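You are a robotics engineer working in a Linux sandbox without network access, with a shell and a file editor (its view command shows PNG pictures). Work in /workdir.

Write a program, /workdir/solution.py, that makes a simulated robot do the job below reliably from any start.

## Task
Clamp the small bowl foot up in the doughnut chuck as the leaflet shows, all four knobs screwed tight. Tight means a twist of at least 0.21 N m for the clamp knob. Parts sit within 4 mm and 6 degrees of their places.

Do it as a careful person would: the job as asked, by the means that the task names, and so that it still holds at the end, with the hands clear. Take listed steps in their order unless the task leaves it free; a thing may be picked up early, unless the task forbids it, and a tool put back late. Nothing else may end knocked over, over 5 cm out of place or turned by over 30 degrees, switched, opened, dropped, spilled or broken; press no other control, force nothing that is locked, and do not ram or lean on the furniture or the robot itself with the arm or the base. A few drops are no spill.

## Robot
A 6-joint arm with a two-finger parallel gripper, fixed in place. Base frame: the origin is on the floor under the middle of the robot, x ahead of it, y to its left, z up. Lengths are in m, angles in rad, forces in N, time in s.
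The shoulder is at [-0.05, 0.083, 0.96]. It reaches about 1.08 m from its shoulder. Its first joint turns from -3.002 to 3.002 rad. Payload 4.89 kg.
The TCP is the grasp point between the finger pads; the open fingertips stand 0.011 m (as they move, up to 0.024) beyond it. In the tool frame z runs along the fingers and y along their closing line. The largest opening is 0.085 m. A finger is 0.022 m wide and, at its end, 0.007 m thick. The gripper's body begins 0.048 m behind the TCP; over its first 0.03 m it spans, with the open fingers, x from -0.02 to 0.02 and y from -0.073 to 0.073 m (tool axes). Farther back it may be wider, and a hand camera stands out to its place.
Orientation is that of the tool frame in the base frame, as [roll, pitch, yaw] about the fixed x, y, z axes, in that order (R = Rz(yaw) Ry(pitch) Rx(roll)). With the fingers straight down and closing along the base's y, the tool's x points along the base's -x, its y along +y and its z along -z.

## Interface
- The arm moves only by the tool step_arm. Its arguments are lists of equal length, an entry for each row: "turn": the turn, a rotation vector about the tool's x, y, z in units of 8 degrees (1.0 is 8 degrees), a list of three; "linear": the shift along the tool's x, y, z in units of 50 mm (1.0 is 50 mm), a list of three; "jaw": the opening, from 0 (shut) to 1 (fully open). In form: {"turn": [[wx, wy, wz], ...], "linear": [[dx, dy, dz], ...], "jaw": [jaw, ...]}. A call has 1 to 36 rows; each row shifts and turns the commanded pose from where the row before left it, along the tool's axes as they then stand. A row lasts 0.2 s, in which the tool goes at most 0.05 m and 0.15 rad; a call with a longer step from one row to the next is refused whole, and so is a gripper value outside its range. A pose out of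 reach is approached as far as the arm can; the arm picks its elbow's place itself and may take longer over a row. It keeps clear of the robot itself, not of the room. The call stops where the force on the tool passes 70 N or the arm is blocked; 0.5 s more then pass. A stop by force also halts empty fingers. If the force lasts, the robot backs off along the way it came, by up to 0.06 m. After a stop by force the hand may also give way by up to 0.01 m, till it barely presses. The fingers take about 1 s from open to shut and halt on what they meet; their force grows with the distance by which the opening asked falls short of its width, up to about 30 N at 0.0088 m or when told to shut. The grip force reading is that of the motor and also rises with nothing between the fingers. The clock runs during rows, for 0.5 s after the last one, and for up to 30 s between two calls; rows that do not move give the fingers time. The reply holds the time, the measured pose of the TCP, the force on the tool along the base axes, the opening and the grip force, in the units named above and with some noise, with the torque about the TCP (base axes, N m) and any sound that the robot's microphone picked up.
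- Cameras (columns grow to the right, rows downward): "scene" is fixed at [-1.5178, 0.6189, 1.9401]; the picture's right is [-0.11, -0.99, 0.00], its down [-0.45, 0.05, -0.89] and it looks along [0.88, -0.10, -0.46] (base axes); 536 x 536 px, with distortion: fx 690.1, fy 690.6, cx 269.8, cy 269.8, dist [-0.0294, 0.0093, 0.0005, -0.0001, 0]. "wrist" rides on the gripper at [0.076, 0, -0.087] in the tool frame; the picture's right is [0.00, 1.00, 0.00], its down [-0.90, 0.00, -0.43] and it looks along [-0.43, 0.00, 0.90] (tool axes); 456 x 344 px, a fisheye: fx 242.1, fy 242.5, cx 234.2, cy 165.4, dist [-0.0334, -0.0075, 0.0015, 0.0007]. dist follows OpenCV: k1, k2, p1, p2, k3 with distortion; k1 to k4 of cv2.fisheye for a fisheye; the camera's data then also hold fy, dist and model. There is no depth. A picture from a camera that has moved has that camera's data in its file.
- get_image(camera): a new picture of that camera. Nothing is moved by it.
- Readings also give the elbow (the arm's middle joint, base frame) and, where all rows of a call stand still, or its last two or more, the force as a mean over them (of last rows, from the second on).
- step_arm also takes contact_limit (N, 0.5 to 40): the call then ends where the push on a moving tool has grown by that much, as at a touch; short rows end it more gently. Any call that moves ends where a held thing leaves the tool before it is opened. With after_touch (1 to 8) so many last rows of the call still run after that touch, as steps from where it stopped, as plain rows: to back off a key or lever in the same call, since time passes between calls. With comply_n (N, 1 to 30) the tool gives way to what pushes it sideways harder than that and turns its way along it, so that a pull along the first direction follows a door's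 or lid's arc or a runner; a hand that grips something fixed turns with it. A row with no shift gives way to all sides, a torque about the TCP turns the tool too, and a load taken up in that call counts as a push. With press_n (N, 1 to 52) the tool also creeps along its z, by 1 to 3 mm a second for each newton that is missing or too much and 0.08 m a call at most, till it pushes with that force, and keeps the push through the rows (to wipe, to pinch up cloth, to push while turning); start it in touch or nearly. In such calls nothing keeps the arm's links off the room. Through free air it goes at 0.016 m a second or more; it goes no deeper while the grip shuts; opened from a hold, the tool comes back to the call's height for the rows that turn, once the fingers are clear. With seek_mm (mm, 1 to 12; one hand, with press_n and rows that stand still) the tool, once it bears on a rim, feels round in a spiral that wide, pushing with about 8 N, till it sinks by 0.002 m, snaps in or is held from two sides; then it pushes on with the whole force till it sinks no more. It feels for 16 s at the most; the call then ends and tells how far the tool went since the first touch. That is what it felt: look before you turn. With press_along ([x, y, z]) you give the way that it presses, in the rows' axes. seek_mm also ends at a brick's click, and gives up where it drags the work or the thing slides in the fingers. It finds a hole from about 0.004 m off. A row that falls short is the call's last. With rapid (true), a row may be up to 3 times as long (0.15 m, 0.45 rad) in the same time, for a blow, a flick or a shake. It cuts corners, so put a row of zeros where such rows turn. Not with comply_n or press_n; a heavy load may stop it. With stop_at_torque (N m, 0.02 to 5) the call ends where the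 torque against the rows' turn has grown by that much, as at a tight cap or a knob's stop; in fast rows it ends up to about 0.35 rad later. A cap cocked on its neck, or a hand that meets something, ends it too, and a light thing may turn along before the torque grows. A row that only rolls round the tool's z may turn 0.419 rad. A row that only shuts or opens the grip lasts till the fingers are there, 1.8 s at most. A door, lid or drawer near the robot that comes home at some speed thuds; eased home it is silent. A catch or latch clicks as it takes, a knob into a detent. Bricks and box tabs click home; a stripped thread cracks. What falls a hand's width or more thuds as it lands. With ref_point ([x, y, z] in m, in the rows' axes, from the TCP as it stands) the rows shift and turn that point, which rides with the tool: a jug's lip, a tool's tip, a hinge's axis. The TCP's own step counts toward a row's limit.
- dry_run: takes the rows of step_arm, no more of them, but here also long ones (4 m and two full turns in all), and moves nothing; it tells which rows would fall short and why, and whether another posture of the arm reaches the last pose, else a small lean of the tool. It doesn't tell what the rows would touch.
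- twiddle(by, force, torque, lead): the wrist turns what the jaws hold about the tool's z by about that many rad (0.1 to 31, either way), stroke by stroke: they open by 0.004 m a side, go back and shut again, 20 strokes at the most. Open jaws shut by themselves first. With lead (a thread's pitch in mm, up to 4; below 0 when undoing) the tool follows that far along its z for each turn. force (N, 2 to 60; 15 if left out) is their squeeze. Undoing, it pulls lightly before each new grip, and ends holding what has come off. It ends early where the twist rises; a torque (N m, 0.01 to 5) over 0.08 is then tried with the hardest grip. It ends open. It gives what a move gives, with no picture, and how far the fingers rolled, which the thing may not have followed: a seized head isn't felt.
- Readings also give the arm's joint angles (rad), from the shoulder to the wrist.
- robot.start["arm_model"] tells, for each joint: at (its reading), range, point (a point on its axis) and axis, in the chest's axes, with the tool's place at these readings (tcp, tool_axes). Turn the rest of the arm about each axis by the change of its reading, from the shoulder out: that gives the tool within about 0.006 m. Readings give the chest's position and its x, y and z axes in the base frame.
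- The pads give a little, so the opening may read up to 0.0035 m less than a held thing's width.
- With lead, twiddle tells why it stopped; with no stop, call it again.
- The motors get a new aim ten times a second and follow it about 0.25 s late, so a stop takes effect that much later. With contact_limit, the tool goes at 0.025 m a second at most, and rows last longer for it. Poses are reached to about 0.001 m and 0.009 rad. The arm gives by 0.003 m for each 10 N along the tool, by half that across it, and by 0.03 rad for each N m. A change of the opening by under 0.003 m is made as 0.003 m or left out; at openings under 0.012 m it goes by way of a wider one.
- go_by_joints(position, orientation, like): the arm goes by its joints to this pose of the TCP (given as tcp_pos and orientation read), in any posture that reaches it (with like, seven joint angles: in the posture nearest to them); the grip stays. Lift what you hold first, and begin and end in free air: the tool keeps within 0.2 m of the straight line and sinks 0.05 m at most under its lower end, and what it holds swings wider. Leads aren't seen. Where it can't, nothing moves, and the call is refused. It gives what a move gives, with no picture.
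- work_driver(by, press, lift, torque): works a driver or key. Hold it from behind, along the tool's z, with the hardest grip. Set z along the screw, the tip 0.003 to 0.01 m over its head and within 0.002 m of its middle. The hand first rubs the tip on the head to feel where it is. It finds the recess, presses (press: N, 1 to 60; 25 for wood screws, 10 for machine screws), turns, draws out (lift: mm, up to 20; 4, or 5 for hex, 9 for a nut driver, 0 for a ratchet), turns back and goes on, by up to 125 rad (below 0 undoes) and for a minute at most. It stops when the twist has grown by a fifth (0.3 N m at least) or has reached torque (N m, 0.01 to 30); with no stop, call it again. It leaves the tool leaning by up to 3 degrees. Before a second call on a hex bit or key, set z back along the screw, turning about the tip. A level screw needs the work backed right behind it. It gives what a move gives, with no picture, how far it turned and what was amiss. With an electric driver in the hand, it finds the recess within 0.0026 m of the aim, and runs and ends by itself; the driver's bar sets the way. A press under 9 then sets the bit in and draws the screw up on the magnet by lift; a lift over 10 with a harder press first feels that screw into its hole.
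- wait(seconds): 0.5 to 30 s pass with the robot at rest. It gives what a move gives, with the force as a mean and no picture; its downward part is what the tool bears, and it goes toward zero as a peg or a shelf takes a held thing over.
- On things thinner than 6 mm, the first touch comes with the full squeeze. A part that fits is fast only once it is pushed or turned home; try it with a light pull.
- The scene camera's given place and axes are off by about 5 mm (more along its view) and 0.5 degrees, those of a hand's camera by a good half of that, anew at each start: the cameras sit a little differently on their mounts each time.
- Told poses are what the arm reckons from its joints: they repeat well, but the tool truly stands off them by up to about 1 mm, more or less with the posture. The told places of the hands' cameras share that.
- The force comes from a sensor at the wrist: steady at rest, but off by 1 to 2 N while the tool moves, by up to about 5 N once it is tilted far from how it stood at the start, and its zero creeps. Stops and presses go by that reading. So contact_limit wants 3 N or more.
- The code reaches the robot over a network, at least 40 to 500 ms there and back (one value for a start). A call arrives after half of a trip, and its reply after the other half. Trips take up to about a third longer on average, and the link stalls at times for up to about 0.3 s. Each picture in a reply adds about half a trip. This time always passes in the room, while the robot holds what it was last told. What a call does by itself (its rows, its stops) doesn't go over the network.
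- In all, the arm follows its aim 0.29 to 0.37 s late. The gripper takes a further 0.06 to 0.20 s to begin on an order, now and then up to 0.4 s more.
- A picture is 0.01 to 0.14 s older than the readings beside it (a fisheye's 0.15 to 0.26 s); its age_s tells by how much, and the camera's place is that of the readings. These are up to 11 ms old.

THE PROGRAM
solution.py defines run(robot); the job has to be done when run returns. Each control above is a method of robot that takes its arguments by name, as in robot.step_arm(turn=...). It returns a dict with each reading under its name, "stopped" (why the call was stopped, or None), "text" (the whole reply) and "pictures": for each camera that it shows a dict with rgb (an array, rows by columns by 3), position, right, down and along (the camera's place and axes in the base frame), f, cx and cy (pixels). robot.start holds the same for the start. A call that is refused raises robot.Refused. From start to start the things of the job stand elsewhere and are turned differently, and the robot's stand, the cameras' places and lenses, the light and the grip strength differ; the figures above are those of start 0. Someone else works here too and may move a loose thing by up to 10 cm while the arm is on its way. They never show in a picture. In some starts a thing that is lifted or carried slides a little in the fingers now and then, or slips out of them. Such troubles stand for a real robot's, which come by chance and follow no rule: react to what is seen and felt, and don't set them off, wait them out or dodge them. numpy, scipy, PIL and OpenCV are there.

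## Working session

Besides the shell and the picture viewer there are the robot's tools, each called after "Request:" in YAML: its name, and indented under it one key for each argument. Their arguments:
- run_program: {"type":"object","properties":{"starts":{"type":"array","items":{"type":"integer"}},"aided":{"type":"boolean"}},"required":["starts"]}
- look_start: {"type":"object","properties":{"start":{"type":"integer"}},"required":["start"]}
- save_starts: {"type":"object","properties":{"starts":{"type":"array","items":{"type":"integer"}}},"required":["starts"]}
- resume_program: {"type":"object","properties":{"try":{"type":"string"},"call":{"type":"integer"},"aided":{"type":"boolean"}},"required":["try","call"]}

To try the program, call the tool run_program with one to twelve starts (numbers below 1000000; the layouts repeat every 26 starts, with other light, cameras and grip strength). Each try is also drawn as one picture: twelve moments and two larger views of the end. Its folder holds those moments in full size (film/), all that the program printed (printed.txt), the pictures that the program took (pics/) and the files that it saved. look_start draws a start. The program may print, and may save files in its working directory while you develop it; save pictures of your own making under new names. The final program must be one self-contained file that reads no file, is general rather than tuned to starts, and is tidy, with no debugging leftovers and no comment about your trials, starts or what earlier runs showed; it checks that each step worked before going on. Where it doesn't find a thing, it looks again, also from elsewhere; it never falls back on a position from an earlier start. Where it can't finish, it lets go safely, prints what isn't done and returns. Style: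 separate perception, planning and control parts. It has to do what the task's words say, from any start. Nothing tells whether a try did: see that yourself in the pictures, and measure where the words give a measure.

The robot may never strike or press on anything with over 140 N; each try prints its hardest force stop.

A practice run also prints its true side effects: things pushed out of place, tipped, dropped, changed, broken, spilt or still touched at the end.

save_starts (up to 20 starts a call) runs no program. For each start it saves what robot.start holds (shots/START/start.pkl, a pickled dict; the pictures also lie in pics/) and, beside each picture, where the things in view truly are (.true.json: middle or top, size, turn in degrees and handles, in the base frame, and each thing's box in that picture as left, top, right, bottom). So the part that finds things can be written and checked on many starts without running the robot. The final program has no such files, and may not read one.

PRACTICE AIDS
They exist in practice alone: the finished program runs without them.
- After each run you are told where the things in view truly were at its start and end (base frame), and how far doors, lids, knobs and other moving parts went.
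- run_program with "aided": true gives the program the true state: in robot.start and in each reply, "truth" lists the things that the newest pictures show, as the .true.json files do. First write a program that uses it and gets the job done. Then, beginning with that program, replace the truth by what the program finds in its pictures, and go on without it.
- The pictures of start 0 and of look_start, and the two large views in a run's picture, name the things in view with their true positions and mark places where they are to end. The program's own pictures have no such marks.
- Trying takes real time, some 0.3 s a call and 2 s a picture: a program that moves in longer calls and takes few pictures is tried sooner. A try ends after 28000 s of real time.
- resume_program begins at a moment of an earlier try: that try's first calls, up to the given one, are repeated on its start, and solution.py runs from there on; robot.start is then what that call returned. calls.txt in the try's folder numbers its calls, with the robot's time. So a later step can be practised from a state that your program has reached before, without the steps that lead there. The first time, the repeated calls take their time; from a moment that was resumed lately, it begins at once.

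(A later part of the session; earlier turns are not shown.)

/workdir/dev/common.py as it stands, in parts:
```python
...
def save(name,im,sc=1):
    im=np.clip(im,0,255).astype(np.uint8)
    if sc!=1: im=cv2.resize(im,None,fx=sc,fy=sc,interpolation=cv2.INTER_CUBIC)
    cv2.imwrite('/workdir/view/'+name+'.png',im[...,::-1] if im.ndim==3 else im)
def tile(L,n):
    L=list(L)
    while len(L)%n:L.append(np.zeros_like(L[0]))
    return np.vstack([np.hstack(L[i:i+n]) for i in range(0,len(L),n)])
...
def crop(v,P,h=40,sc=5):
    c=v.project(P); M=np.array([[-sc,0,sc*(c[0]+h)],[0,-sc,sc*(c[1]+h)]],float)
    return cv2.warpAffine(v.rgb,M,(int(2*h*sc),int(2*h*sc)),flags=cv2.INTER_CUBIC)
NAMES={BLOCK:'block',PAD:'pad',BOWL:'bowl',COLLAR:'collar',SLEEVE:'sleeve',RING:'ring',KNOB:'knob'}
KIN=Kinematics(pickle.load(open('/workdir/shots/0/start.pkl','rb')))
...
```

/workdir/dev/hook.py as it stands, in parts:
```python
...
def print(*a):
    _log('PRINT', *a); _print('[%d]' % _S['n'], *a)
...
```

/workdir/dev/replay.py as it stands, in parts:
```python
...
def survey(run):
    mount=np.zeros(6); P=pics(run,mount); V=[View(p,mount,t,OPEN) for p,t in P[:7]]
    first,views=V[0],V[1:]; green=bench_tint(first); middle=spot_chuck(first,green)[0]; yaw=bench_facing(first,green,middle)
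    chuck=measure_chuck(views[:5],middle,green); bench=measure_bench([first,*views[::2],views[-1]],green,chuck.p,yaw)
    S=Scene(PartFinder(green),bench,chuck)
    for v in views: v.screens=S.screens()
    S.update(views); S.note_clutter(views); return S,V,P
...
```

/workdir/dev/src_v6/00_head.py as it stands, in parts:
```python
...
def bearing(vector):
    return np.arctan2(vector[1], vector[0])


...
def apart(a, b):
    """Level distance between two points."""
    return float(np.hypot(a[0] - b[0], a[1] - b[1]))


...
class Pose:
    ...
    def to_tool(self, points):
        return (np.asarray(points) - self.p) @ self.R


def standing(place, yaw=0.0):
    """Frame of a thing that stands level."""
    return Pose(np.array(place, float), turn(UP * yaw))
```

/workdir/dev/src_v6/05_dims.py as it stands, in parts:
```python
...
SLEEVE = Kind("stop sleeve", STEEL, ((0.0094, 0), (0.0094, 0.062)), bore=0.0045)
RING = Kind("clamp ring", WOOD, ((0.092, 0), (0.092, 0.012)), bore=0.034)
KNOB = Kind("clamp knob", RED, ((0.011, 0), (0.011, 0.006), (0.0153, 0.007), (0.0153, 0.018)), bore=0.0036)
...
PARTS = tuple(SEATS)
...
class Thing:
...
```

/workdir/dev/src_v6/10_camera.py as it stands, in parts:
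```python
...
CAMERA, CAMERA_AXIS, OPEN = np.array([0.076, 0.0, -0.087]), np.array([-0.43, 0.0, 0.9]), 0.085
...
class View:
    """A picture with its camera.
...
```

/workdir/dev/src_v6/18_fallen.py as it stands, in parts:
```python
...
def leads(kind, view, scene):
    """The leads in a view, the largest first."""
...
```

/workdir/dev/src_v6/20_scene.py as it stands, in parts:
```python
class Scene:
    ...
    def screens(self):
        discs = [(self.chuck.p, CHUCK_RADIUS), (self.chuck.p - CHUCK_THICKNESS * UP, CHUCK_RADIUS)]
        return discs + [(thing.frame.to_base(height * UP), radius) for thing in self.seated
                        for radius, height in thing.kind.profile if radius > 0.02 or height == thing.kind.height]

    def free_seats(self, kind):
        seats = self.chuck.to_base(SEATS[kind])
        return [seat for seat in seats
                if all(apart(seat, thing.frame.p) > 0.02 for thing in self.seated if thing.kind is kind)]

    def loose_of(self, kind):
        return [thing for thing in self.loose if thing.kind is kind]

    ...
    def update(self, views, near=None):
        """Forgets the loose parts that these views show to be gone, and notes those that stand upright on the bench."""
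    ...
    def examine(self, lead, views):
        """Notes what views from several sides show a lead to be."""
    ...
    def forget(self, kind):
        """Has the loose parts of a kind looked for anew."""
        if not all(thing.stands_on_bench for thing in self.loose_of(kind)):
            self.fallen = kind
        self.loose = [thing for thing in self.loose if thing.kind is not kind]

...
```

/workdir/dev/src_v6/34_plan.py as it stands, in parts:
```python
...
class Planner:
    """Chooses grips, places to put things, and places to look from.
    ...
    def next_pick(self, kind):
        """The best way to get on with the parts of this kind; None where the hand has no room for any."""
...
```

Request:
run_program:
  starts: [5206,5208,5211,5212,5213,5214,5215,5216,5217,5218,5219,5220]

```text
start 5206: the program ran to its end; ended at 1498 s after 326 calls; force stops 0; side effects: none; picture: runs/039_start5206/film.png
truly, at the start (base frame, m): centring block middle [0.802, 0.089, 0.76], turned 135.0 degrees; rim pad middle [0.316, 0.746, 0.744], turned 159.0 degrees; small tenoned bowl middle [0.707, 0.205, 0.77], turned -100.0 degrees; cork collar middle [0.225, 0.596, 0.744], turned 46.0 degrees; clamp ring middle [0.486, 0.525, 0.746], turned -45.0 degrees; stop sleeve middle [0.852, 0.167, 0.771], turned -72.0 degrees; stop sleeve middle [0.519, 0.242, 0.771], turned -109.0 degrees; stop sleeve middle [0.838, 0.246, 0.771], turned -92.0 degrees; stop sleeve middle [0.929, 0.161, 0.771], turned 154.0 degrees; clamp knob middle [0.373, 0.374, 0.749], turned 113.0 degrees; clamp knob middle [0.473, 0.276, 0.749], turned 51.0 degrees; clamp knob middle [0.5, 0.338, 0.749], turned -127.0 degrees; clamp knob middle [0.346, 0.434, 0.749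], turned 46.0 degrees; shaft guide middle [0.126, 0.716, 0.744], turned -45.0 degrees; mill spring middle [0.062, 0.737, 0.748], turned -45.0 degrees; brass spacer middle [0.133, 0.793, 0.744], turned -45.0 degrees
truly, at the end (base frame, m): rim pad middle [0.622, 0.342, 0.8], turned 159.0 degrees; small tenoned bowl middle [0.622, 0.342, 0.834], turned -100.0 degrees; cork collar middle [0.621, 0.342, 0.854], turned 46.0 degrees; clamp ring middle [0.621, 0.341, 0.864], turned -45.0 degrees; stop sleeve middle [0.542, 0.341, 0.827], turned -72.0 degrees; stop sleeve middle [0.621, 0.421, 0.827], turned -79.0 degrees; stop sleeve middle [0.62, 0.262, 0.827], turned -62.0 degrees; clamp knob middle [0.621, 0.262, 0.88], turned 32.0 degrees; clamp knob middle [0.7, 0.341, 0.88], turned 9.0 degrees; clamp knob middle [0.542, 0.341, 0.88], turned -161.0 degrees; clamp knob middle [0.621, 0.42, 0.88], turned -36.0 degrees; doughnut chuck leaflet middle [0.729, 0.519, 0.887], turned -45.0 degrees
Done: the bowl is clamped and all four knobs are tight.

start 5208: the program ran to its end; ended at 1366 s after 285 calls; force stops 0; side effects: none; picture: runs/039_start5208/film.png
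truly, at the start (base frame, m): centring block middle [0.939, 0.382, 0.76], turned 21.0 degrees; rim pad middle [0.463, 0.813, 0.744], turned 76.0 degrees; small tenoned bowl middle [0.719, 0.302, 0.77], turned -11.0 degrees; cork collar middle [0.296, 0.726, 0.744], turned -2.0 degrees; clamp ring middle [0.566, 0.588, 0.746], turned -44.0 degrees; stop sleeve middle [0.909, 0.274, 0.771], turned -113.0 degrees; stop sleeve middle [0.596, 0.42, 0.771], turned -45.0 degrees; stop sleeve middle [0.814, 0.214, 0.771], turned -95.0 degrees; stop sleeve middle [0.841, 0.152, 0.771], turned 117.0 degrees; clamp knob middle [0.601, 0.351, 0.749], turned 45.0 degrees; clamp knob middle [0.536, 0.433, 0.749], turned 124.0 degrees; clamp knob middle [0.467, 0.494, 0.749], turned 69.0 degrees; clamp knob middle [0.394, 0.644, 0.749], turned 166.0 degrees
truly, at the end (base frame, m): rim pad middle [0.692, 0.482, 0.8], turned 76.0 degrees; small tenoned bowl middle [0.692, 0.483, 0.834], turned -11.0 degrees; cork collar middle [0.691, 0.484, 0.854], turned -2.0 degrees; clamp ring middle [0.691, 0.482, 0.864], turned -45.0 degrees; stop sleeve middle [0.692, 0.403, 0.827], turned -15.0 degrees; stop sleeve middle [0.612, 0.482, 0.827], turned -50.0 degrees; stop sleeve middle [0.691, 0.562, 0.827], turned -138.0 degrees; clamp knob middle [0.692, 0.403, 0.88], turned -37.0 degrees; clamp knob middle [0.692, 0.561, 0.88], turned 42.0 degrees; clamp knob middle [0.613, 0.482, 0.88], turned 29.0 degrees; clamp knob middle [0.771, 0.482, 0.88], turned 142.0 degrees; doughnut chuck leaflet middle [0.799, 0.661, 0.887], turned -45.0 degrees
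Done: the bowl is clamped and all four knobs are tight.

start 5211: the program ran to its end; ended at 1610 s after 342 calls; force stops 0; side effects: none; picture: runs/039_start5211/film.png
truly, at the start (base frame, m): centring block middle [0.184, -0.749, 0.76], turned -137.0 degrees; rim pad middle [0.723, -0.255, 0.744], turned 9.0 degrees; small tenoned bowl middle [0.073, -0.576, 0.77], turned 4.0 degrees; cork collar middle [0.62, -0.11, 0.744], turned 155.0 degrees; clamp ring middle [0.44, -0.383, 0.746], turned -125.0 degrees; stop sleeve middle [0.156, -0.648, 0.771], turned 124.0 degrees; stop sleeve middle [0.152, -0.839, 0.771], turned 70.0 degrees; stop sleeve middle [0.111, -0.707, 0.771], turned -73.0 degrees; stop sleeve middle [-0.017, -0.652, 0.771], turned -46.0 degrees; clamp knob middle [0.195, -0.514, 0.749], turned 42.0 degrees; clamp knob middle [0.26, -0.344, 0.749], turned -100.0 degrees; clamp knob middle [0.649, -0.427, 0.749], turned -125.0 degrees; clamp knob middle [0.433, -0.172, 0.749], turned -103.0 degrees; doughnut chuck leaflet middle [0.484, -0.623, 0.887], turned -135.0 degrees
truly, at the end (base frame, m): rim pad middle [0.305, -0.516, 0.8], turned 8.0 degrees; small tenoned bowl middle [0.306, -0.515, 0.834], turned 4.0 degrees; cork collar middle [0.305, -0.516, 0.854], turned 155.0 degrees; clamp ring middle [0.306, -0.515, 0.864], turned -135.0 degrees; stop sleeve middle [0.385, -0.514, 0.827], turned 155.0 degrees; stop sleeve middle [0.306, -0.436, 0.827], turned 100.0 degrees; stop sleeve middle [0.226, -0.515, 0.827], turned -43.0 degrees; clamp knob middle [0.305, -0.594, 0.88], turned -61.0 degrees; clamp knob middle [0.226, -0.515, 0.88], turned 175.0 degrees; clamp knob middle [0.305, -0.436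, 0.88], turned 159.0 degrees; clamp knob middle [0.384, -0.515, 0.88], turned 168.0 degrees; doughnut chuck leaflet middle [0.485, -0.624, 0.887], turned -135.0 degrees
Trying again: the fingers shut to 0 mm instead of 32 mm.
Done: the bowl is clamped and all four knobs are tight.

start 5212: the program ran to its end; ended at 1364 s after 292 calls; force stops 0; side effects: none; picture: runs/039_start5212/film.png
truly, at the start (base frame, m): centring block middle [0.939, 0.311, 0.76], turned 111.0 degrees; rim pad middle [0.48, 0.784, 0.744], turned 132.0 degrees; small tenoned bowl middle [0.763, 0.272, 0.77], turned -66.0 degrees; cork collar middle [0.248, 0.677, 0.744], turned -23.0 degrees; clamp ring middle [0.521, 0.526, 0.746], turned -38.0 degrees; stop sleeve middle [0.836, 0.111, 0.771], turned 160.0 degrees; stop sleeve middle [0.557, 0.287, 0.771], turned -158.0 degrees; stop sleeve middle [0.636, 0.245, 0.771], turned 76.0 degrees; stop sleeve middle [0.769, 0.129, 0.771], turned 150.0 degrees; clamp knob middle [0.483, 0.332, 0.749], turned 87.0 degrees; clamp knob middle [0.362, 0.473, 0.749], turned 39.0 degrees; clamp knob middle [0.377, 0.609, 0.749], turned -56.0 degrees; clamp knob middle [0.305, 0.562, 0.749], turned -50.0 degrees; shaft guide middle [0.161, 0.751, 0.744], turned -45.0 degrees
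truly, at the end (base frame, m): rim pad middle [0.656, 0.376, 0.8], turned 131.0 degrees; small tenoned bowl middle [0.656, 0.376, 0.834], turned -66.0 degrees; cork collar middle [0.657, 0.376, 0.854], turned -24.0 degrees; clamp ring middle [0.656, 0.376, 0.864], turned -45.0 degrees; stop sleeve middle [0.656, 0.456, 0.827], turned -155.0 degrees; stop sleeve middle [0.577, 0.377, 0.827], turned 172.0 degrees; stop sleeve middle [0.655, 0.297, 0.827], turned 16.0 degrees; clamp knob middle [0.656, 0.297, 0.88], turned 46.0 degrees; clamp knob middle [0.656, 0.455, 0.88], turned 13.0 degrees; clamp knob middle [0.577, 0.376, 0.88], turned -138.0 degrees; clamp knob middle [0.735, 0.376, 0.88], turned -130.0 degrees; doughnut chuck leaflet middle [0.764, 0.555, 0.887], turned -45.0 degrees
Done: the bowl is clamped and all four knobs are tight.

start 5213: the program ran to its end; ended at 1455 s after 296 calls; force stops 0; side effects: none; picture: runs/039_start5213/film.png
truly, at the start (base frame, m): centring block middle [0.87, 0.262, 0.76], turned 78.0 degrees; rim pad middle [0.345, 0.777, 0.744], turned 134.0 degrees; small tenoned bowl middle [0.711, 0.197, 0.77], turned -146.0 degrees; cork collar middle [0.21, 0.677, 0.744], turned 145.0 degrees; clamp ring middle [0.49, 0.539, 0.746], turned -47.0 degrees; stop sleeve middle [0.775, 0.337, 0.771], turned 30.0 degrees; stop sleeve middle [0.6, 0.257, 0.771], turned -45.0 degrees; stop sleeve middle [0.791, 0.08, 0.771], turned -74.0 degrees; stop sleeve middle [0.819, 0.393, 0.771], turned 124.0 degrees; clamp knob middle [0.479, 0.313, 0.749], turned 109.0 degrees; clamp knob middle [0.535, 0.284, 0.749], turned -99.0 degrees; clamp knob middle [0.339, 0.51, 0.749], turned -49.0 degrees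; clamp knob middle [0.266, 0.557, 0.749], turned -78.0 degrees
truly, at the end (base frame, m): rim pad middle [0.62, 0.412, 0.8], turned 135.0 degrees; small tenoned bowl middle [0.622, 0.413, 0.834], turned -147.0 degrees; cork collar middle [0.621, 0.413, 0.854], turned 145.0 degrees; clamp ring middle [0.621, 0.412, 0.864], turned -45.0 degrees; stop sleeve middle [0.621, 0.491, 0.827], turned 45.0 degrees; stop sleeve middle [0.542, 0.412, 0.827], turned 1.0 degrees; stop sleeve middle [0.62, 0.333, 0.827], turned 153.0 degrees; clamp knob middle [0.542, 0.412, 0.88], turned 56.0 degrees; clamp knob middle [0.7, 0.412, 0.88], turned -139.0 degrees; clamp knob middle [0.621, 0.491, 0.88], turned -71.0 degrees; clamp knob middle [0.621, 0.333, 0.88], turned -159.0 degrees; doughnut chuck leaflet middle [0.68, 0.643, 0.887], turned -44.0 degrees
Trying again: the fingers shut to 0 mm instead of 44 mm.
Done: the bowl is clamped and all four knobs are tight.

start 5214: the program ran to its end; ended at 1481 s after 320 calls; force stops 0; side effects: none; picture: runs/039_start5214/film.png
truly, at the start (base frame, m): centring block middle [0.685, 0.333, 0.76], turned 70.0 degrees; rim pad middle [0.337, 0.803, 0.744], turned 34.0 degrees; small tenoned bowl middle [0.632, 0.184, 0.77], turned -45.0 degrees; cork collar middle [0.223, 0.675, 0.744], turned 96.0 degrees; clamp ring middle [0.379, 0.548, 0.746], turned -41.0 degrees; stop sleeve middle [0.871, 0.235, 0.771], turned 173.0 degrees; stop sleeve middle [0.787, 0.303, 0.771], turned -10.0 degrees; stop sleeve middle [0.528, 0.256, 0.771], turned 34.0 degrees; stop sleeve middle [0.773, 0.23, 0.771], turned -31.0 degrees; clamp knob middle [0.337, 0.375, 0.749], turned -111.0 degrees; clamp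 knob middle [0.45, 0.299, 0.749], turned -40.0 degrees; clamp knob middle [0.203, 0.515, 0.749], turned -107.0 degrees; clamp knob middle [0.164, 0.79, 0.749], turned 105.0 degrees
truly, at the end (base frame, m): rim pad middle [0.55, 0.413, 0.8], turned 33.0 degrees; small tenoned bowl middle [0.55, 0.412, 0.834], turned -45.0 degrees; cork collar middle [0.55, 0.413, 0.854], turned 96.0 degrees; clamp ring middle [0.551, 0.412, 0.864], turned -45.0 degrees; stop sleeve middle [0.55, 0.491, 0.827], turned 129.0 degrees; stop sleeve middle [0.471, 0.411, 0.827], turned -40.0 degrees; stop sleeve middle [0.55, 0.332, 0.827], turned -2.0 degrees; clamp knob middle [0.55, 0.491, 0.88], turned -152.0 degrees; clamp knob middle [0.55, 0.333, 0.88], turned -78.0 degrees; clamp knob middle [0.629, 0.412, 0.88], turned -169.0 degrees; clamp knob middle [0.471, 0.412, 0.88], turned 53.0 degrees; doughnut chuck leaflet middle [0.668, 0.586, 0.887], turned -45.0 degrees
Trying again: the fingers shut to 0 mm instead of 32 mm.
Done: the bowl is clamped and all four knobs are tight.

start 5215: the program ran to its end; ended at 1560 s after 320 calls; force stops 0; side effects: none; picture: runs/039_start5215/film.png
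truly, at the start (base frame, m): centring block middle [0.985, 0.443, 0.76], turned -106.0 degrees; rim pad middle [0.374, 0.89, 0.744], turned -63.0 degrees; small tenoned bowl middle [0.607, 0.368, 0.77], turned 95.0 degrees; cork collar middle [0.234, 0.782, 0.744], turned 130.0 degrees; clamp ring middle [0.553, 0.669, 0.746], turned 134.0 degrees; stop sleeve middle [0.921, 0.286, 0.771], turned -57.0 degrees; stop sleeve middle [0.756, 0.388, 0.771], turned 129.0 degrees; stop sleeve middle [0.761, 0.183, 0.771], turned 93.0 degrees; stop sleeve middle [0.846, 0.242, 0.771], turned -118.0 degrees; clamp knob middle [0.466, 0.524, 0.749], turned -167.0 degrees; clamp knob middle [0.501, 0.471, 0.749], turned -23.0 degrees; clamp knob middle [0.437, 0.756, 0.749], turned 8.0 degrees; clamp knob middle [0.358, 0.677, 0.749], turned 96.0 degrees; shaft guide middle [0.161, 0.892, 0.744], turned -45.0 degrees; mill spring middle [0.098, 0.914, 0.748], turned -45.0 degrees
truly, at the end (base frame, m): rim pad middle [0.656, 0.517, 0.8], turned -62.0 degrees; small tenoned bowl middle [0.657, 0.517, 0.834], turned 95.0 degrees; cork collar middle [0.657, 0.518, 0.854], turned 130.0 degrees; clamp ring middle [0.656, 0.518, 0.864], turned 135.0 degrees; stop sleeve middle [0.577, 0.517, 0.827], turned 114.0 degrees; stop sleeve middle [0.656, 0.438, 0.827], turned 122.0 degrees; stop sleeve middle [0.656, 0.596, 0.827], turned -178.0 degrees; clamp knob middle [0.577, 0.518, 0.88], turned 111.0 degrees; clamp knob middle [0.656, 0.597, 0.88], turned -63.0 degrees; clamp knob middle [0.656, 0.439, 0.88], turned -73.0 degrees; clamp knob middle [0.735, 0.518, 0.88], turned 12.0 degrees; doughnut chuck leaflet middle [0.764, 0.696, 0.887], turned -45.0 degrees
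Trying again: the part left the fingers.
Done: the bowl is clamped and all four knobs are tight.

start 5216: the program ran to its end; ended at 1251 s after 285 calls; force stops 0; side effects: none; picture: runs/039_start5216/film.png
truly, at the start (base frame, m): centring block middle [0.931, 0.362, 0.76], turned -71.0 degrees; rim pad middle [0.294, 0.826, 0.744], turned 66.0 degrees; small tenoned bowl middle [0.606, 0.257, 0.77], turned -50.0 degrees; cork collar middle [0.16, 0.708, 0.744], turned -164.0 degrees; clamp ring middle [0.397, 0.625, 0.746], turned -30.0 degrees; stop sleeve middle [0.686, 0.177, 0.771], turned -39.0 degrees; stop sleeve middle [0.723, 0.111, 0.771], turned -94.0 degrees; stop sleeve middle [0.796, 0.386, 0.771], turned -81.0 degrees; stop sleeve middle [0.735, 0.185, 0.771], turned 170.0 degrees; clamp knob middle [0.485, 0.495, 0.749], turned 150.0 degrees; clamp knob middle [0.461, 0.367, 0.749], turned -79.0 degrees; clamp knob middle [0.269, 0.519, 0.749], turned 126.0 degrees; shaft guide middle [0.091, 0.822, 0.744], turned -45.0 degrees; mill spring middle [0.027, 0.843, 0.748], turned -45.0 degrees; brass spacer middle [0.098, 0.899, 0.744], turned -45.0 degrees; ring burr middle [-0.005, 0.896, 0.749], turned -45.0 degrees
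truly, at the end (base frame, m): rim pad middle [0.586, 0.446, 0.8], turned 67.0 degrees; small tenoned bowl middle [0.585, 0.447, 0.834], turned -50.0 degrees; cork collar middle [0.585, 0.448, 0.854], turned -165.0 degrees; clamp ring middle [0.585, 0.447, 0.864], turned -45.0 degrees; stop sleeve middle [0.586, 0.525, 0.827], turned -9.0 degrees; stop sleeve middle [0.585, 0.368, 0.827], turned -51.0 degrees; stop sleeve middle [0.507, 0.447, 0.827], turned 155.0 degrees; clamp knob middle [0.641, 0.548, 0.749], turned -65.0 degrees; clamp knob middle [0.506, 0.447, 0.88], turned 140.0 degrees; clamp knob middle [0.585, 0.526, 0.88], turned -154.0 degrees; clamp knob middle [0.664, 0.447, 0.88], turned 93.0 degrees; doughnut chuck leaflet middle [0.704, 0.618, 0.887], turned -45.0 degrees
Trying again: the fingers shut to 0 mm instead of 32 mm.
Trying again: the hand has no room to take the clamp knob.
Trying again: the hand has no room to take the clamp knob.
Trying again: the hand has no room to take the clamp knob.
Trying again: the hand has no room to take the clamp knob.
Trying again: the hand has no room to take the clamp knob.
Trying again: the hand has no room to take the clamp knob.
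Trying again: the hand has no room to take the clamp knob.
Trying again: the hand has no room to take the clamp knob.
Trying again: the hand has no room to take the clamp knob.
Trying again: the hand has no room to take the clamp knob.
Trying again: the hand has no room to take the clamp knob.
Stopped: the hand has no room to take the clamp knob. Not done: clamp knob.

start 5217: the program ran to its end; ended at 1597 s after 315 calls; force stops 0; side effects: none; picture: runs/039_start5217/film.png
truly, at the start (base frame, m): centring block middle [0.991, 0.425, 0.76], turned -178.0 degrees; rim pad middle [0.484, 0.875, 0.744], turned 148.0 degrees; small tenoned bowl middle [0.805, 0.332, 0.77], turned 159.0 degrees; cork collar middle [0.31, 0.829, 0.744], turned -23.0 degrees; clamp ring middle [0.547, 0.66, 0.746], turned -46.0 degrees; stop sleeve middle [0.977, 0.303, 0.771], turned -141.0 degrees; stop sleeve middle [0.613, 0.38, 0.771], turned -44.0 degrees; stop sleeve middle [0.885, 0.159, 0.771], turned 52.0 degrees; stop sleeve middle [0.891, 0.247, 0.771], turned -49.0 degrees; clamp knob middle [0.428, 0.74, 0.749], turned -80.0 degrees; clamp knob middle [0.347, 0.582, 0.749], turned 59.0 degrees; clamp knob middle [0.356, 0.743, 0.749], turned -138.0 degrees; clamp knob middle [0.424, 0.576, 0.749], turned -175.0 degrees
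truly, at the end (base frame, m): rim pad middle [0.692, 0.482, 0.8], turned -136.0 degrees; small tenoned bowl middle [0.692, 0.483, 0.834], turned 159.0 degrees; cork collar middle [0.691, 0.484, 0.854], turned -22.0 degrees; clamp ring middle [0.692, 0.482, 0.864], turned -45.0 degrees; stop sleeve middle [0.692, 0.404, 0.827], turned -81.0 degrees; stop sleeve middle [0.692, 0.561, 0.827], turned -14.0 degrees; stop sleeve middle [0.613, 0.482, 0.827], turned -19.0 degrees; clamp knob middle [0.692, 0.561, 0.88], turned -102.0 degrees; clamp knob middle [0.771, 0.482, 0.88], turned -21.0 degrees; clamp knob middle [0.613, 0.482, 0.88], turned -159.0 degrees; clamp knob middle [0.692, 0.403, 0.88], turned 103.0 degrees; doughnut chuck leaflet middle [0.799, 0.661, 0.887], turned -45.0 degrees
Done: the bowl is clamped and all four knobs are tight.

start 5218: the program ran to its end; ended at 1452 s after 301 calls; force stops 0; side effects: none; picture: runs/039_start5218/film.png
truly, at the start (base frame, m): centring block middle [0.779, 0.291, 0.76], turned -135.0 degrees; rim pad middle [0.419, 0.771, 0.744], turned 35.0 degrees; small tenoned bowl middle [0.613, 0.217, 0.77], turned 47.0 degrees; cork collar middle [0.286, 0.682, 0.744], turned -89.0 degrees; clamp ring middle [0.549, 0.505, 0.746], turned -135.0 degrees; stop sleeve middle [0.898, 0.251, 0.771], turned 96.0 degrees; stop sleeve middle [0.844, 0.114, 0.771], turned 13.0 degrees; stop sleeve middle [0.915, 0.363, 0.771], turned 106.0 degrees; stop sleeve middle [0.857, 0.186, 0.771], turned 120.0 degrees; clamp knob middle [0.516, 0.337, 0.749], turned -166.0 degrees; clamp knob middle [0.412, 0.403, 0.749], turned 31.0 degrees; clamp knob middle [0.395, 0.597, 0.749], turned -148.0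 degrees; clamp knob middle [0.337, 0.556, 0.749], turned -156.0 degrees; doughnut chuck leaflet middle [0.764, 0.555, 0.887], turned -45.0 degrees
truly, at the end (base frame, m): rim pad middle [0.655, 0.376, 0.8], turned 35.0 degrees; small tenoned bowl middle [0.656, 0.377, 0.834], turned 47.0 degrees; cork collar middle [0.655, 0.377, 0.854], turned -105.0 degrees; clamp ring middle [0.656, 0.376, 0.864], turned -135.0 degrees; stop sleeve middle [0.577, 0.376, 0.827], turned 66.0 degrees; stop sleeve middle [0.656, 0.297, 0.827], turned 58.0 degrees; stop sleeve middle [0.657, 0.455, 0.827], turned 91.0 degrees; clamp knob middle [0.735, 0.376, 0.88], turned -174.0 degrees; clamp knob middle [0.577, 0.376, 0.88], turned -16.0 degrees; clamp knob middle [0.656, 0.297, 0.88], turned 124.0 degrees; clamp knob middle [0.656, 0.455, 0.88], turned 117.0 degrees; doughnut chuck leaflet middle [0.764, 0.555, 0.887], turned -45.0 degrees
Trying again: the part left the fingers.
Done: the bowl is clamped and all four knobs are tight.

start 5219: the program ran to its end; ended at 1637 s after 355 calls; force stops 0; side effects: none; picture: runs/039_start5219/film.png
truly, at the start (base frame, m): centring block middle [0.792, 0.198, 0.76], turned -156.0 degrees; rim pad middle [0.392, 0.878, 0.744], turned 108.0 degrees; small tenoned bowl middle [0.662, 0.277, 0.77], turned 130.0 degrees; cork collar middle [0.321, 0.693, 0.744], turned -65.0 degrees; clamp ring middle [0.553, 0.578, 0.746], turned -57.0 degrees; stop sleeve middle [0.875, 0.289, 0.771], turned 16.0 degrees; stop sleeve middle [0.95, 0.357, 0.771], turned 76.0 degrees; stop sleeve middle [0.788, 0.074, 0.771], turned 0.0 degrees; stop sleeve middle [0.805, 0.438, 0.771], turned 112.0 degrees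; clamp knob middle [0.514, 0.392, 0.749], turned 173.0 degrees; clamp knob middle [0.412, 0.505, 0.749], turned -54.0 degrees; clamp knob middle [0.569, 0.364, 0.749], turned -158.0 degrees; clamp knob middle [0.407, 0.636, 0.749], turned 127.0 degrees
truly, at the end (base frame, m): rim pad middle [0.656, 0.447, 0.8], turned 138.0 degrees; small tenoned bowl middle [0.656, 0.447, 0.834], turned 130.0 degrees; cork collar middle [0.655, 0.448, 0.854], turned -65.0 degrees; clamp ring middle [0.656, 0.447, 0.864], turned -45.0 degrees; stop sleeve middle [0.656, 0.368, 0.827], turned 30.0 degrees; stop sleeve middle [0.577, 0.447, 0.827], turned 76.0 degrees; stop sleeve middle [0.656, 0.526, 0.827], turned 142.0 degrees; clamp knob middle [0.656, 0.526, 0.88], turned 111.0 degrees; clamp knob middle [0.735, 0.447, 0.88], turned -135.0 degrees; clamp knob middle [0.577, 0.447, 0.88], turned 100.0 degrees; clamp knob middle [0.656, 0.368, 0.88], turned 102.0 degrees; doughnut chuck leaflet middle [0.764, 0.625, 0.887], turned -45.0 degrees
Done: the bowl is clamped and all four knobs are tight.

start 5220: the program ran to its end; ended at 1299 s after 352 calls; force stops 0; side effects: none; picture: runs/039_start5220/film.png
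truly, at the start (base frame, m): centring block middle [0.318, -0.796, 0.76], turned -152.0 degrees; rim pad middle [0.769, -0.396, 0.744], turned 163.0 degrees; small tenoned bowl middle [0.221, -0.692, 0.77], turned 147.0 degrees; cork collar middle [0.68, -0.242, 0.744], turned -137.0 degrees; clamp ring middle [0.56, -0.522, 0.746], turned -135.0 degrees; stop sleeve middle [0.081, -0.903, 0.771], turned 174.0 degrees; stop sleeve middle [0.095, -0.845, 0.771], turned -85.0 degrees; stop sleeve middle [0.159, -0.786, 0.771], turned 129.0 degrees; stop sleeve middle [0.223, -0.878, 0.771], turned 171.0 degrees; clamp knob middle [0.281, -0.582, 0.749], turned 16.0 degrees; clamp knob middle [0.393, -0.496, 0.749], turned -16.0 degrees; clamp knob middle [0.399, -0.396, 0.749], turned -155.0 degrees; clamp knob middle [0.602, -0.362, 0.749], turned 156.0 degrees
truly, at the end (base frame, m): rim pad middle [0.376, -0.656, 0.8], turned 162.0 degrees; small tenoned bowl middle [0.376, -0.656, 0.834], turned 147.0 degrees; cork collar middle [0.376, -0.655, 0.854], turned -138.0 degrees; clamp ring middle [0.56, -0.522, 0.746], turned -135.0 degrees; stop sleeve middle [0.454, -0.656, 0.827], turned 159.0 degrees; stop sleeve middle [0.297, -0.657, 0.827], turned -40.0 degrees; stop sleeve middle [0.376, -0.578, 0.827], turned 114.0 degrees; stop sleeve middle [0.376, -0.735, 0.827], turned 141.0 degrees; clamp knob middle [0.515, -0.37, 0.749], turned 16.0 degrees; clamp knob middle [0.393, -0.496, 0.749], turned -16.0 degrees; clamp knob middle [0.399, -0.396, 0.749], turned -155.0 degrees; clamp knob middle [0.602, -0.362, 0.749], turned 156.0 degrees; doughnut chuck leaflet middle [0.555, -0.764, 0.887], turned -135.0 degrees
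Trying again: the hand has no room to take the clamp ring.
Trying again: the hand has no room to take the clamp ring.
Trying again: the hand has no room to take the clamp ring.
Trying again: the hand has no room to take the clamp ring.
Trying again: the hand has no room to take the clamp ring.
Trying again: the hand has no room to take the clamp ring.
Trying again: the hand has no room to take the clamp ring.
Trying again: the hand has no room to take the clamp ring.
Trying again: the hand has no room to take the clamp ring.
Trying again: the hand has no room to take the clamp ring.
Trying again: the hand has no room to take the clamp ring.
Stopped: the hand has no room to take the clamp ring. Not done: clamp ring, clamp knob.
```

View /workdir/runs/039_start5220/film.png

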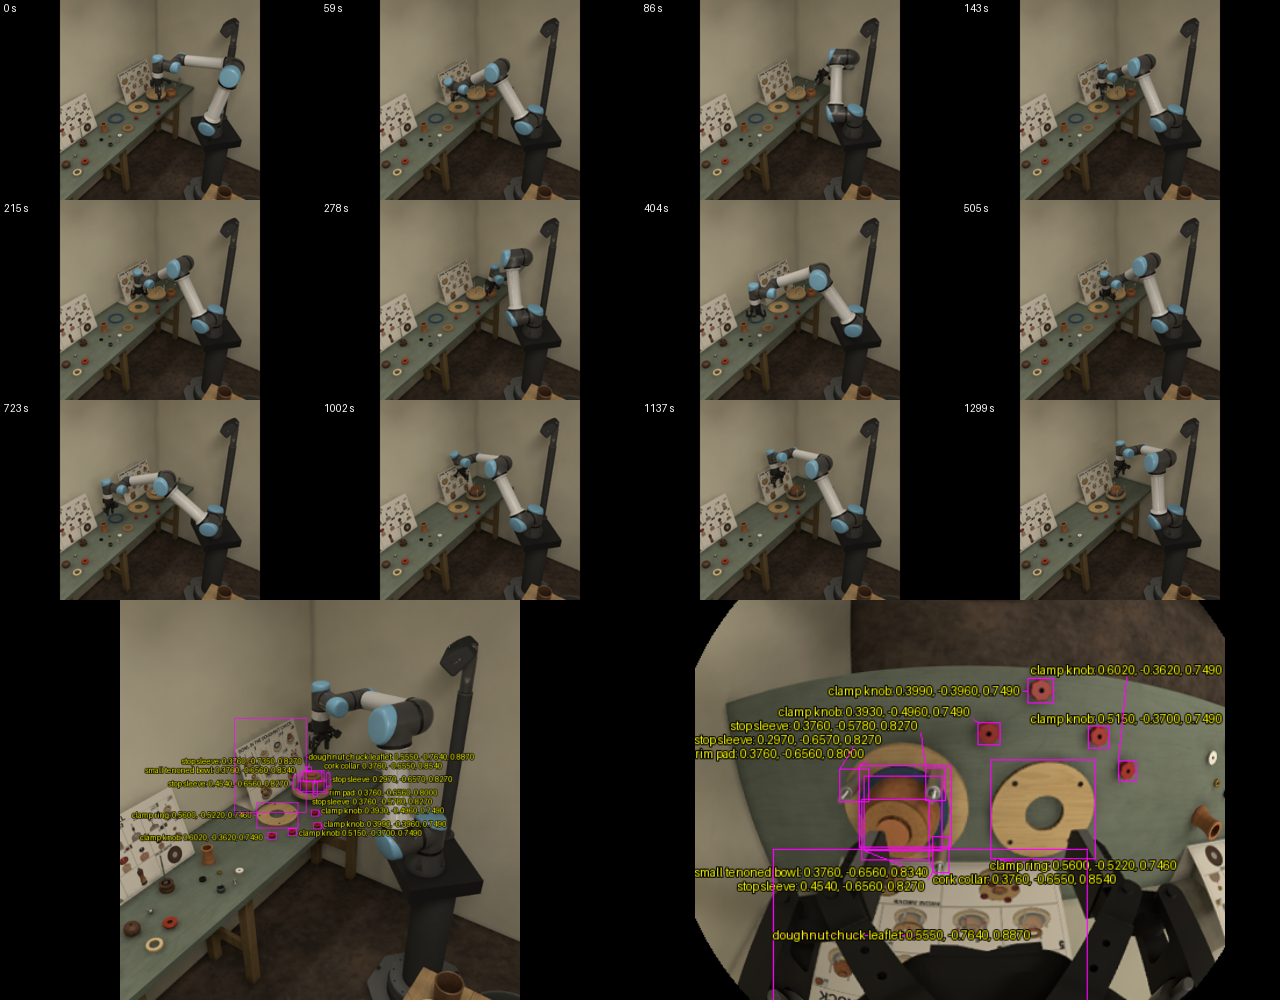

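```bash
cd /workdir && export OMP_NUM_THREADS=1 OPENBLAS_NUM_THREADS=1 && cat > dev/d1.py <<'E'
exec(open('/workdir/dev/replay.py').read().split("if __name__")[0])
run='039_start5220'
S,V,P=survey(run); B=S.bench
show=lambda:print([(NAMES[t.kind],np.round(B.frame.to_tool(t.middle)[:2],3).tolist()) for t in S.loose],[(*np.round(B.frame.to_tool(c[0])[:2],2).tolist(),round(c[1],3)) for c in S.clutter if B.frame.to_tool(c[0])[1]<.6])
show(); print(B.cards,B.low,B.high)
for k in PARTS[:5]:
    for seat in S.free_seats(k): S.seated.append(Thing(k,standing(seat)))
S.loose=[t for t in S.loose if t.kind in (RING,KNOB)]
for t in S.loose:
    if apart(t.middle,(0.281,-0.582))<.01: t.frame=standing([0.515,-0.37,.74])
show()
a=Planner(KIN,S).next_pick(RING); print(a and (a.seats_it,a.cost))
L=[]
for p,t in P[-5:]:
    v=View(p,V[0].mount,t,OPEN); v.screens=S.screens(); S.forget(RING); S.update([v]); show()
    pl=Planner(KIN,S); a=pl.next_pick(RING); print(a and (a.seats_it,round(a.cost,4),pl.least,a.lean),[np.degrees(bearing(t.frame.R[:,0])) for t in S.loose_of(RING)])
E
python3 dev/d1.py
```

```text
[('block', [0.058, -0.14]), ('pad', [0.093, 0.462]), ('bowl', [-0.084, -0.135]), ('collar', [-0.078, 0.508]), ('sleeve', [-0.065, -0.332]), ('sleeve', [-0.062, -0.245]), ('sleeve', [0.048, -0.265]), ('ring', [0.035, 0.225]), ('knob', [-0.168, 0.2]), ('knob', [-0.119, -0.015]), ('knob', [-0.102, 0.126]), ('knob', [-0.048, 0.368])] []
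[(np.float64(0.13999999999999999), np.float64(-0.17), np.float64(0.26499999999999996)), (np.float64(0.14500000000000005), np.float64(0.6449999999999999), np.float64(0.94))] [-0.2 -0.4] [0.265 0.985]
[('ring', [0.035, 0.225]), ('knob', [-0.168, 0.2]), ('knob', [-0.104, 0.301]), ('knob', [-0.102, 0.126]), ('knob', [-0.048, 0.368])] []
(True, np.float64(-0.006680027266963082))
[('knob', [-0.168, 0.2]), ('knob', [-0.105, 0.301]), ('knob', [-0.102, 0.125]), ('knob', [-0.049, 0.369]), ('ring', [0.035, 0.225])] []
(True, np.float64(-0.0067), 0.001, np.float64(0.0)) [np.float64(-0.08291757225750787)]
[('knob', [-0.168, 0.199]), ('knob', [-0.105, 0.301]), ('knob', [-0.102, 0.125]), ('knob', [-0.049, 0.369]), ('ring', [0.035, 0.225])] []
(True, np.float64(-0.0067), 0.001, np.float64(0.0)) [np.float64(-0.0632681139149764)]
[('knob', [-0.168, 0.199]), ('knob', [-0.105, 0.3]), ('knob', [-0.102, 0.125]), ('knob', [-0.049, 0.368]), ('ring', [0.035, 0.225])] []
(True, np.float64(-0.0067), 0.001, np.float64(0.0)) [np.float64(-0.0638029729599927)]
[('knob', [-0.168, 0.2]), ('knob', [-0.105, 0.3]), ('knob', [-0.102, 0.125]), ('knob', [-0.049, 0.369]), ('ring', [0.035, 0.225])] []
(True, np.float64(-0.0067), 0.001, np.float64(0.0)) [np.float64(-0.034411900380693375)]
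[('knob', [-0.168, 0.199]), ('knob', [-0.105, 0.3]), ('knob', [-0.102, 0.125]), ('knob', [-0.049, 0.369]), ('ring', [0.035, 0.225])] []
(True, np.float64(-0.0067), 0.001, np.float64(0.0)) [np.float64(-0.12417087352075153)]
```

```bash
cd /workdir && export OMP_NUM_THREADS=1 OPENBLAS_NUM_THREADS=1 && cat > dev/d2.py <<'E'
exec(open('/workdir/dev/replay.py').read().split("if __name__")[0])
run=sys.argv[1]
S,V,P=survey(run); B=S.bench
calls=[l.split() for l in open('/workdir/runs/%s/calls.txt'%run)]
idx=[i for i,c in enumerate(calls) if c[-1]=='get_image']
out=[]
for n,((p,t),i) in enumerate(zip(P,idx)):
    c=np.array(p['position']); a=np.array(p['along']); f=c+a*(0.75-c[2])/a[2]
    out.append('%d[c%d %ss] z%.2f at(%.2f,%.2f)'%(n,i+1,calls[i][1][:-2],t.p[2],*B.frame.to_tool(f)[:2]))
print('  '.join(out[7:]))
E
python3 dev/d2.py 039_start5220
```

```text
7[c16 38s] z1.04 at(0.13,-0.01)  8[c18 46s] z0.85 at(0.18,0.27)  9[c20 50s] z0.85 at(0.18,0.27)  10[c22 59s] z0.87 at(0.01,0.05)  11[c24 67s] z0.85 at(0.17,-0.18)  12[c26 73s] z0.87 at(-0.06,0.00)  13[c28 79s] z0.87 at(-0.06,-0.00)  14[c30 85s] z0.87 at(0.00,-0.06)  15[c32 91s] z0.92 at(0.05,-0.06)  16[c35 102s] z0.85 at(0.03,0.22)  17[c37 111s] z0.85 at(0.03,0.22)  18[c39 117s] z0.86 at(0.03,0.22)  19[c41 127s] z0.87 at(0.09,-0.01)  20[c43 130s] z0.87 at(0.09,-0.01)  21[c45 133s] z0.87 at(0.09,-0.01)  22[c47 142s] z0.85 at(0.03,0.21)  23[c49 148s] z0.86 at(0.03,0.21)  24[c52 158s] z0.85 at(0.03,0.21)  25[c54 169s] z0.85 at(0.17,-0.22)  26[c56 179s] z0.87 at(0.09,-0.01)  27[c58 183s] z0.87 at(0.09,-0.01)  28[c60 186s] z0.87 at(0.09,-0.01)  29[c62 189s] z0.87 at(0.09,-0.01)  30[c64 191s] z0.87 at(0.09,-0.01)  31[c66 194s] z0.87 at(0.09,-0.01)  32[c68 197s] z0.87 at(0.09,-0.01)  33[c70 200s] z0.87 at(0.09,-0.01)  34[c72 209s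] z0.86 at(0.03,0.21)  35[c74 215s] z0.86 at(0.03,0.21)  36[c77 225s] z0.85 at(0.03,0.21)  37[c79 236s] z0.85 at(0.17,-0.22)  38[c81 245s] z0.87 at(0.09,-0.01)  39[c83 250s] z0.87 at(0.09,-0.01)  40[c85 253s] z0.87 at(0.09,-0.01)  41[c87 255s] z0.87 at(0.09,-0.01)  42[c89 258s] z0.87 at(0.09,-0.01)  43[c91 261s] z0.87 at(0.09,-0.01)  44[c93 264s] z0.87 at(0.09,-0.01)  45[c96 276s] z0.84 at(-0.11,-0.01)  46[c102 288s] z0.84 at(-0.09,-0.01)  47[c110 312s] z0.95 at(-0.11,0.29)  48[c113 327s] z0.85 at(0.02,0.23)  49[c116 341s] z0.86 at(0.03,0.23)  50[c119 351s] z0.85 at(0.02,0.22)  51[c121 361s] z0.95 at(-0.05,0.21)  52[c123 366s] z0.95 at(-0.01,0.13)  53[c125 377s] z0.95 at(0.05,0.43)  54[c127 385s] z0.85 at(-0.09,0.61)  55[c130 395s] z0.86 at(-0.08,0.61)  56[c133 409s] z0.85 at(-0.09,0.61)  57[c135 419s] z0.84 at(-0.12,0.68)  58[c138 429s] z0.86 at(-0.12,0.68)  59[c141 443s] z0.85 at(-0.12,0.68)  60[c143 453s] z0.94 at(-0.02,0.09)  61[c145 462s] z0.92 at(-0.01,0.08)  62[c147 471s] z0.87 at(-0.03,0.07)  63[c149 478s] z0.87 at(-0.04,0.05)  64[c152 489s] z0.85 at(-0.06,0.20)  65[c154 496s] z0.85 at(-0.06,0.20)  66[c157 507s] z0.86 at(-0.06,0.20)  67[c160 521s] z0.85 at(0.16,-0.22)  68[c162 528s] z0.99 at(0.24,0.24)  69[c165 540s] z0.85 at(0.03,0.24)  70[c168 549s] z0.85 at(0.03,0.24)  71[c170 557s] z0.86 at(0.03,0.24)  72[c172 565s] z0.85 at(0.19,0.27)  73[c174 572s] z0.94 at(-0.19,0.63)  74[c177 585s] z0.85 at(-0.09,0.62)  75[c179 593s] z0.86 at(-0.09,0.62)  76[c181 600s] z0.85 at(-0.09,0.62)  77[c184 616s] z0.85 at(-0.12,0.68)  78[c186 622s] z0.86 at(-0.12,0.68)  79[c189 633s] z0.85 at(-0.12,0.68)  80[c192 645s] z0.87 at(-0.04,-0.04)  81[c194 653s] z0.94 at(0.09,-0.03)  82[c196 661s] z0.94 at(0.18,0.59)  83[c198 670s] z0.92 at(0.05,-0.06)  84[c200 675s] z0.95 at(-0.17,-0.25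)  85[c203 685s] z0.86 at(0.08,-0.14)  86[c209 697s] z0.86 at(0.08,-0.14)  87[c211 701s] z0.95 at(0.06,0.00)  88[c218 724s] z0.84 at(0.10,0.52)  89[c224 737s] z0.84 at(0.10,0.52)  90[c226 743s] z0.92 at(0.05,0.06)  91[c233 759s] z0.93 at(0.05,0.06)  92[c236 765s] z0.88 at(-0.06,-0.14)  93[c242 777s] z0.88 at(-0.06,-0.14)  94[c244 781s] z0.97 at(0.07,0.00)  95[c249 796s] z0.97 at(0.07,0.00)  96[c252 805s] z0.84 at(-0.07,0.54)  97[c258 817s] z0.84 at(-0.07,0.54)  98[c260 824s] z0.92 at(0.05,0.03)  99[c273 852s] z0.86 at(-0.04,-0.25)  100[c279 865s] z0.86 at(-0.04,-0.25)  101[c281 870s] z0.98 at(0.01,0.04)  102[c287 896s] z0.86 at(0.07,-0.26)  103[c293 908s] z0.86 at(0.07,-0.27)  104[c295 912s] z0.98 at(0.12,-0.09)  105[c302 939s] z0.86 at(-0.05,-0.34)  106[c308 952s] z0.86 at(-0.03,-0.35)  107[c310 958s] z0.98 at(0.07,-0.02)  108[c316 983s] z0.85 at(-0.03,-0.41)  109[c322 996s] z0.86 at(-0.03,-0.45)  110[c324 1002s] z0.97 at(0.00,-0.13)  111[c331 1048s] z0.99 at(0.03,0.23)  112[c333 1069s] z0.99 at(0.03,0.23)  113[c335 1091s] z0.99 at(0.03,0.23)  114[c337 1114s] z0.99 at(0.03,0.23)  115[c339 1137s] z0.99 at(0.03,0.23)  116[c341 1155s] z0.99 at(0.03,0.23)  117[c343 1176s] z0.99 at(0.03,0.23)  118[c345 1203s] z0.99 at(0.03,0.23)  119[c347 1223s] z0.99 at(0.03,0.23)  120[c349 1249s] z0.99 at(0.03,0.23)  121[c351 1271s] z0.99 at(0.03,0.23)
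```

```bash
cd /workdir && export OMP_NUM_THREADS=1 OPENBLAS_NUM_THREADS=1 && cat > dev/d3.py <<'E'
exec(open('/workdir/dev/replay.py').read().split("if __name__")[0])
run='039_start5220'
S,V,P=survey(run); B=S.bench
def view(i):
    v=View(P[i][0],V[0].mount,P[i][1],OPEN); v.screens=S.screens(); return v
L=[]
for i in (7,11,15,19,25,37,44):
    v=view(i); S.update([v]); print(i,[np.round(B.frame.to_tool(l.point),2).tolist() for l in leads(SLEEVE,v,S)][:5],len(S.loose_of(SLEEVE)))
for first,rest,pt in ((7,(8,9,10),None),(11,(12,13,14),None),(15,(16,17,18),None),(19,(22,23,24),None)):
    v=view(first)
    for l in leads(SLEEVE,v,S)[:4]:
        n=len(S.loose); S.examine(l,[v]+[view(i) for i in rest])
        if len(S.loose)>n: t=S.loose[-1]; print('noted',first,np.round(B.frame.to_tool(t.middle),3),round(np.degrees(t.tilt))); S.loose.pop()
top=np.array([0.081,-0.903,0.802])
save('d3',tile([cv2.resize(v.rgb*1.2,None,fx=1,fy=1) for v in (V[1],V[2],view(11))]+[cv2.resize(crop(v,top,43,4)*1.2,(456,344)) for v in (V[1],V[2],view(11))],3))
E
python3 dev/d3.py; python3 dev/d2.py 039_start5216
```

```text
7 [[0.18, 0.27, 0.01], [0.21, -0.17, 0.01]] 3
11 [] 3
15 [] 3
19 [[0.23, -0.21, 0.01], [0.17, -0.22, 0.01]] 3
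25 [] 3
37 [] 3
44 [[0.23, -0.2, 0.01], [0.17, -0.22, 0.01]] 3
7[c17 43s] z0.84 at(-0.03,0.09)  8[c24 57s] z0.84 at(-0.04,0.10)  9[c30 77s] z0.84 at(0.11,-0.07)  10[c38 98s] z0.95 at(0.11,-0.07)  11[c41 112s] z0.86 at(0.21,-0.34)  12[c47 125s] z0.87 at(0.24,-0.36)  13[c49 130s] z0.95 at(0.18,-0.00)  14[c56 154s] z0.84 at(0.07,0.42)  15[c62 168s] z0.84 at(0.07,0.42)  16[c64 174s] z0.92 at(0.05,-0.06)  17[c73 194s] z0.93 at(0.05,-0.06)  18[c76 200s] z0.88 at(-0.09,-0.15)  19[c82 213s] z0.88 at(-0.09,-0.15)  20[c84 218s] z0.97 at(0.07,-0.00)  21[c89 233s] z0.97 at(0.07,-0.00)  22[c92 243s] z0.84 at(-0.11,0.52)  23[c98 256s] z0.84 at(-0.11,0.52)  24[c100 262s] z0.92 at(0.05,0.03)  25[c112 292s] z0.86 at(-0.10,-0.26)  26[c118 305s] z0.86 at(-0.10,-0.26)  27[c120 310s] z0.97 at(0.12,0.09)  28[c126 336s] z0.86 at(0.12,-0.19)  29[c132 349s] z0.86 at(0.12,-0.19)  30[c134 354s] z0.98 at(0.01,-0.02)  31[c140 381s] z0.86 at(-0.06,-0.29)  32[c146 394s] z0.86 at(-0.04,-0.29)  33[c148 400s] z0.98 at(0.07,0.02)  34[c154 424s] z0.86 at(-0.13,-0.35)  35[c160 437s] z0.86 at(-0.12,-0.36)  36[c162 443s] z0.97 at(0.16,-0.12)  37[c172 474s] z0.83 at(-0.00,0.32)  38[c178 488s] z0.83 at(-0.00,0.32)  39[c180 493s] z0.92 at(0.06,0.05)  40[c185 503s] z0.92 at(0.06,0.05)  41[c188 510s] z0.84 at(-0.16,0.27)  42[c194 523s] z0.84 at(-0.16,0.28)  43[c196 529s] z0.93 at(0.11,-0.06)  44[c211 721s] z0.93 at(0.09,-0.09)  45[c214 727s] z0.84 at(-0.10,0.13)  46[c220 740s] z0.84 at(-0.10,0.13)  47[c222 744s] z0.93 at(-0.01,0.06)  48[c236 937s] z0.93 at(-0.05,0.01)  49[c239 946s] z0.84 at(-0.14,0.04)  50[c245 959s] z0.84 at(-0.14,0.04)  51[c247 964s] z0.93 at(0.11,0.05)  52[c261 1155s] z0.93 at(0.08,0.02)  53[c264 1165s] z0.95 at(0.11,0.03)  54[c266 1173s] z0.95 at(0.11,0.03)  55[c268 1181s] z0.95 at(0.11,0.03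)  56[c270 1189s] z0.95 at(0.11,0.03)  57[c272 1196s] z0.95 at(0.11,0.03)  58[c274 1203s] z0.95 at(0.11,0.03)  59[c276 1210s] z0.95 at(0.11,0.03)  60[c278 1217s] z0.95 at(0.11,0.03)  61[c280 1223s] z0.95 at(0.11,0.03)  62[c282 1230s] z0.95 at(0.11,0.03)  63[c284 1238s] z0.95 at(0.11,0.03)
```

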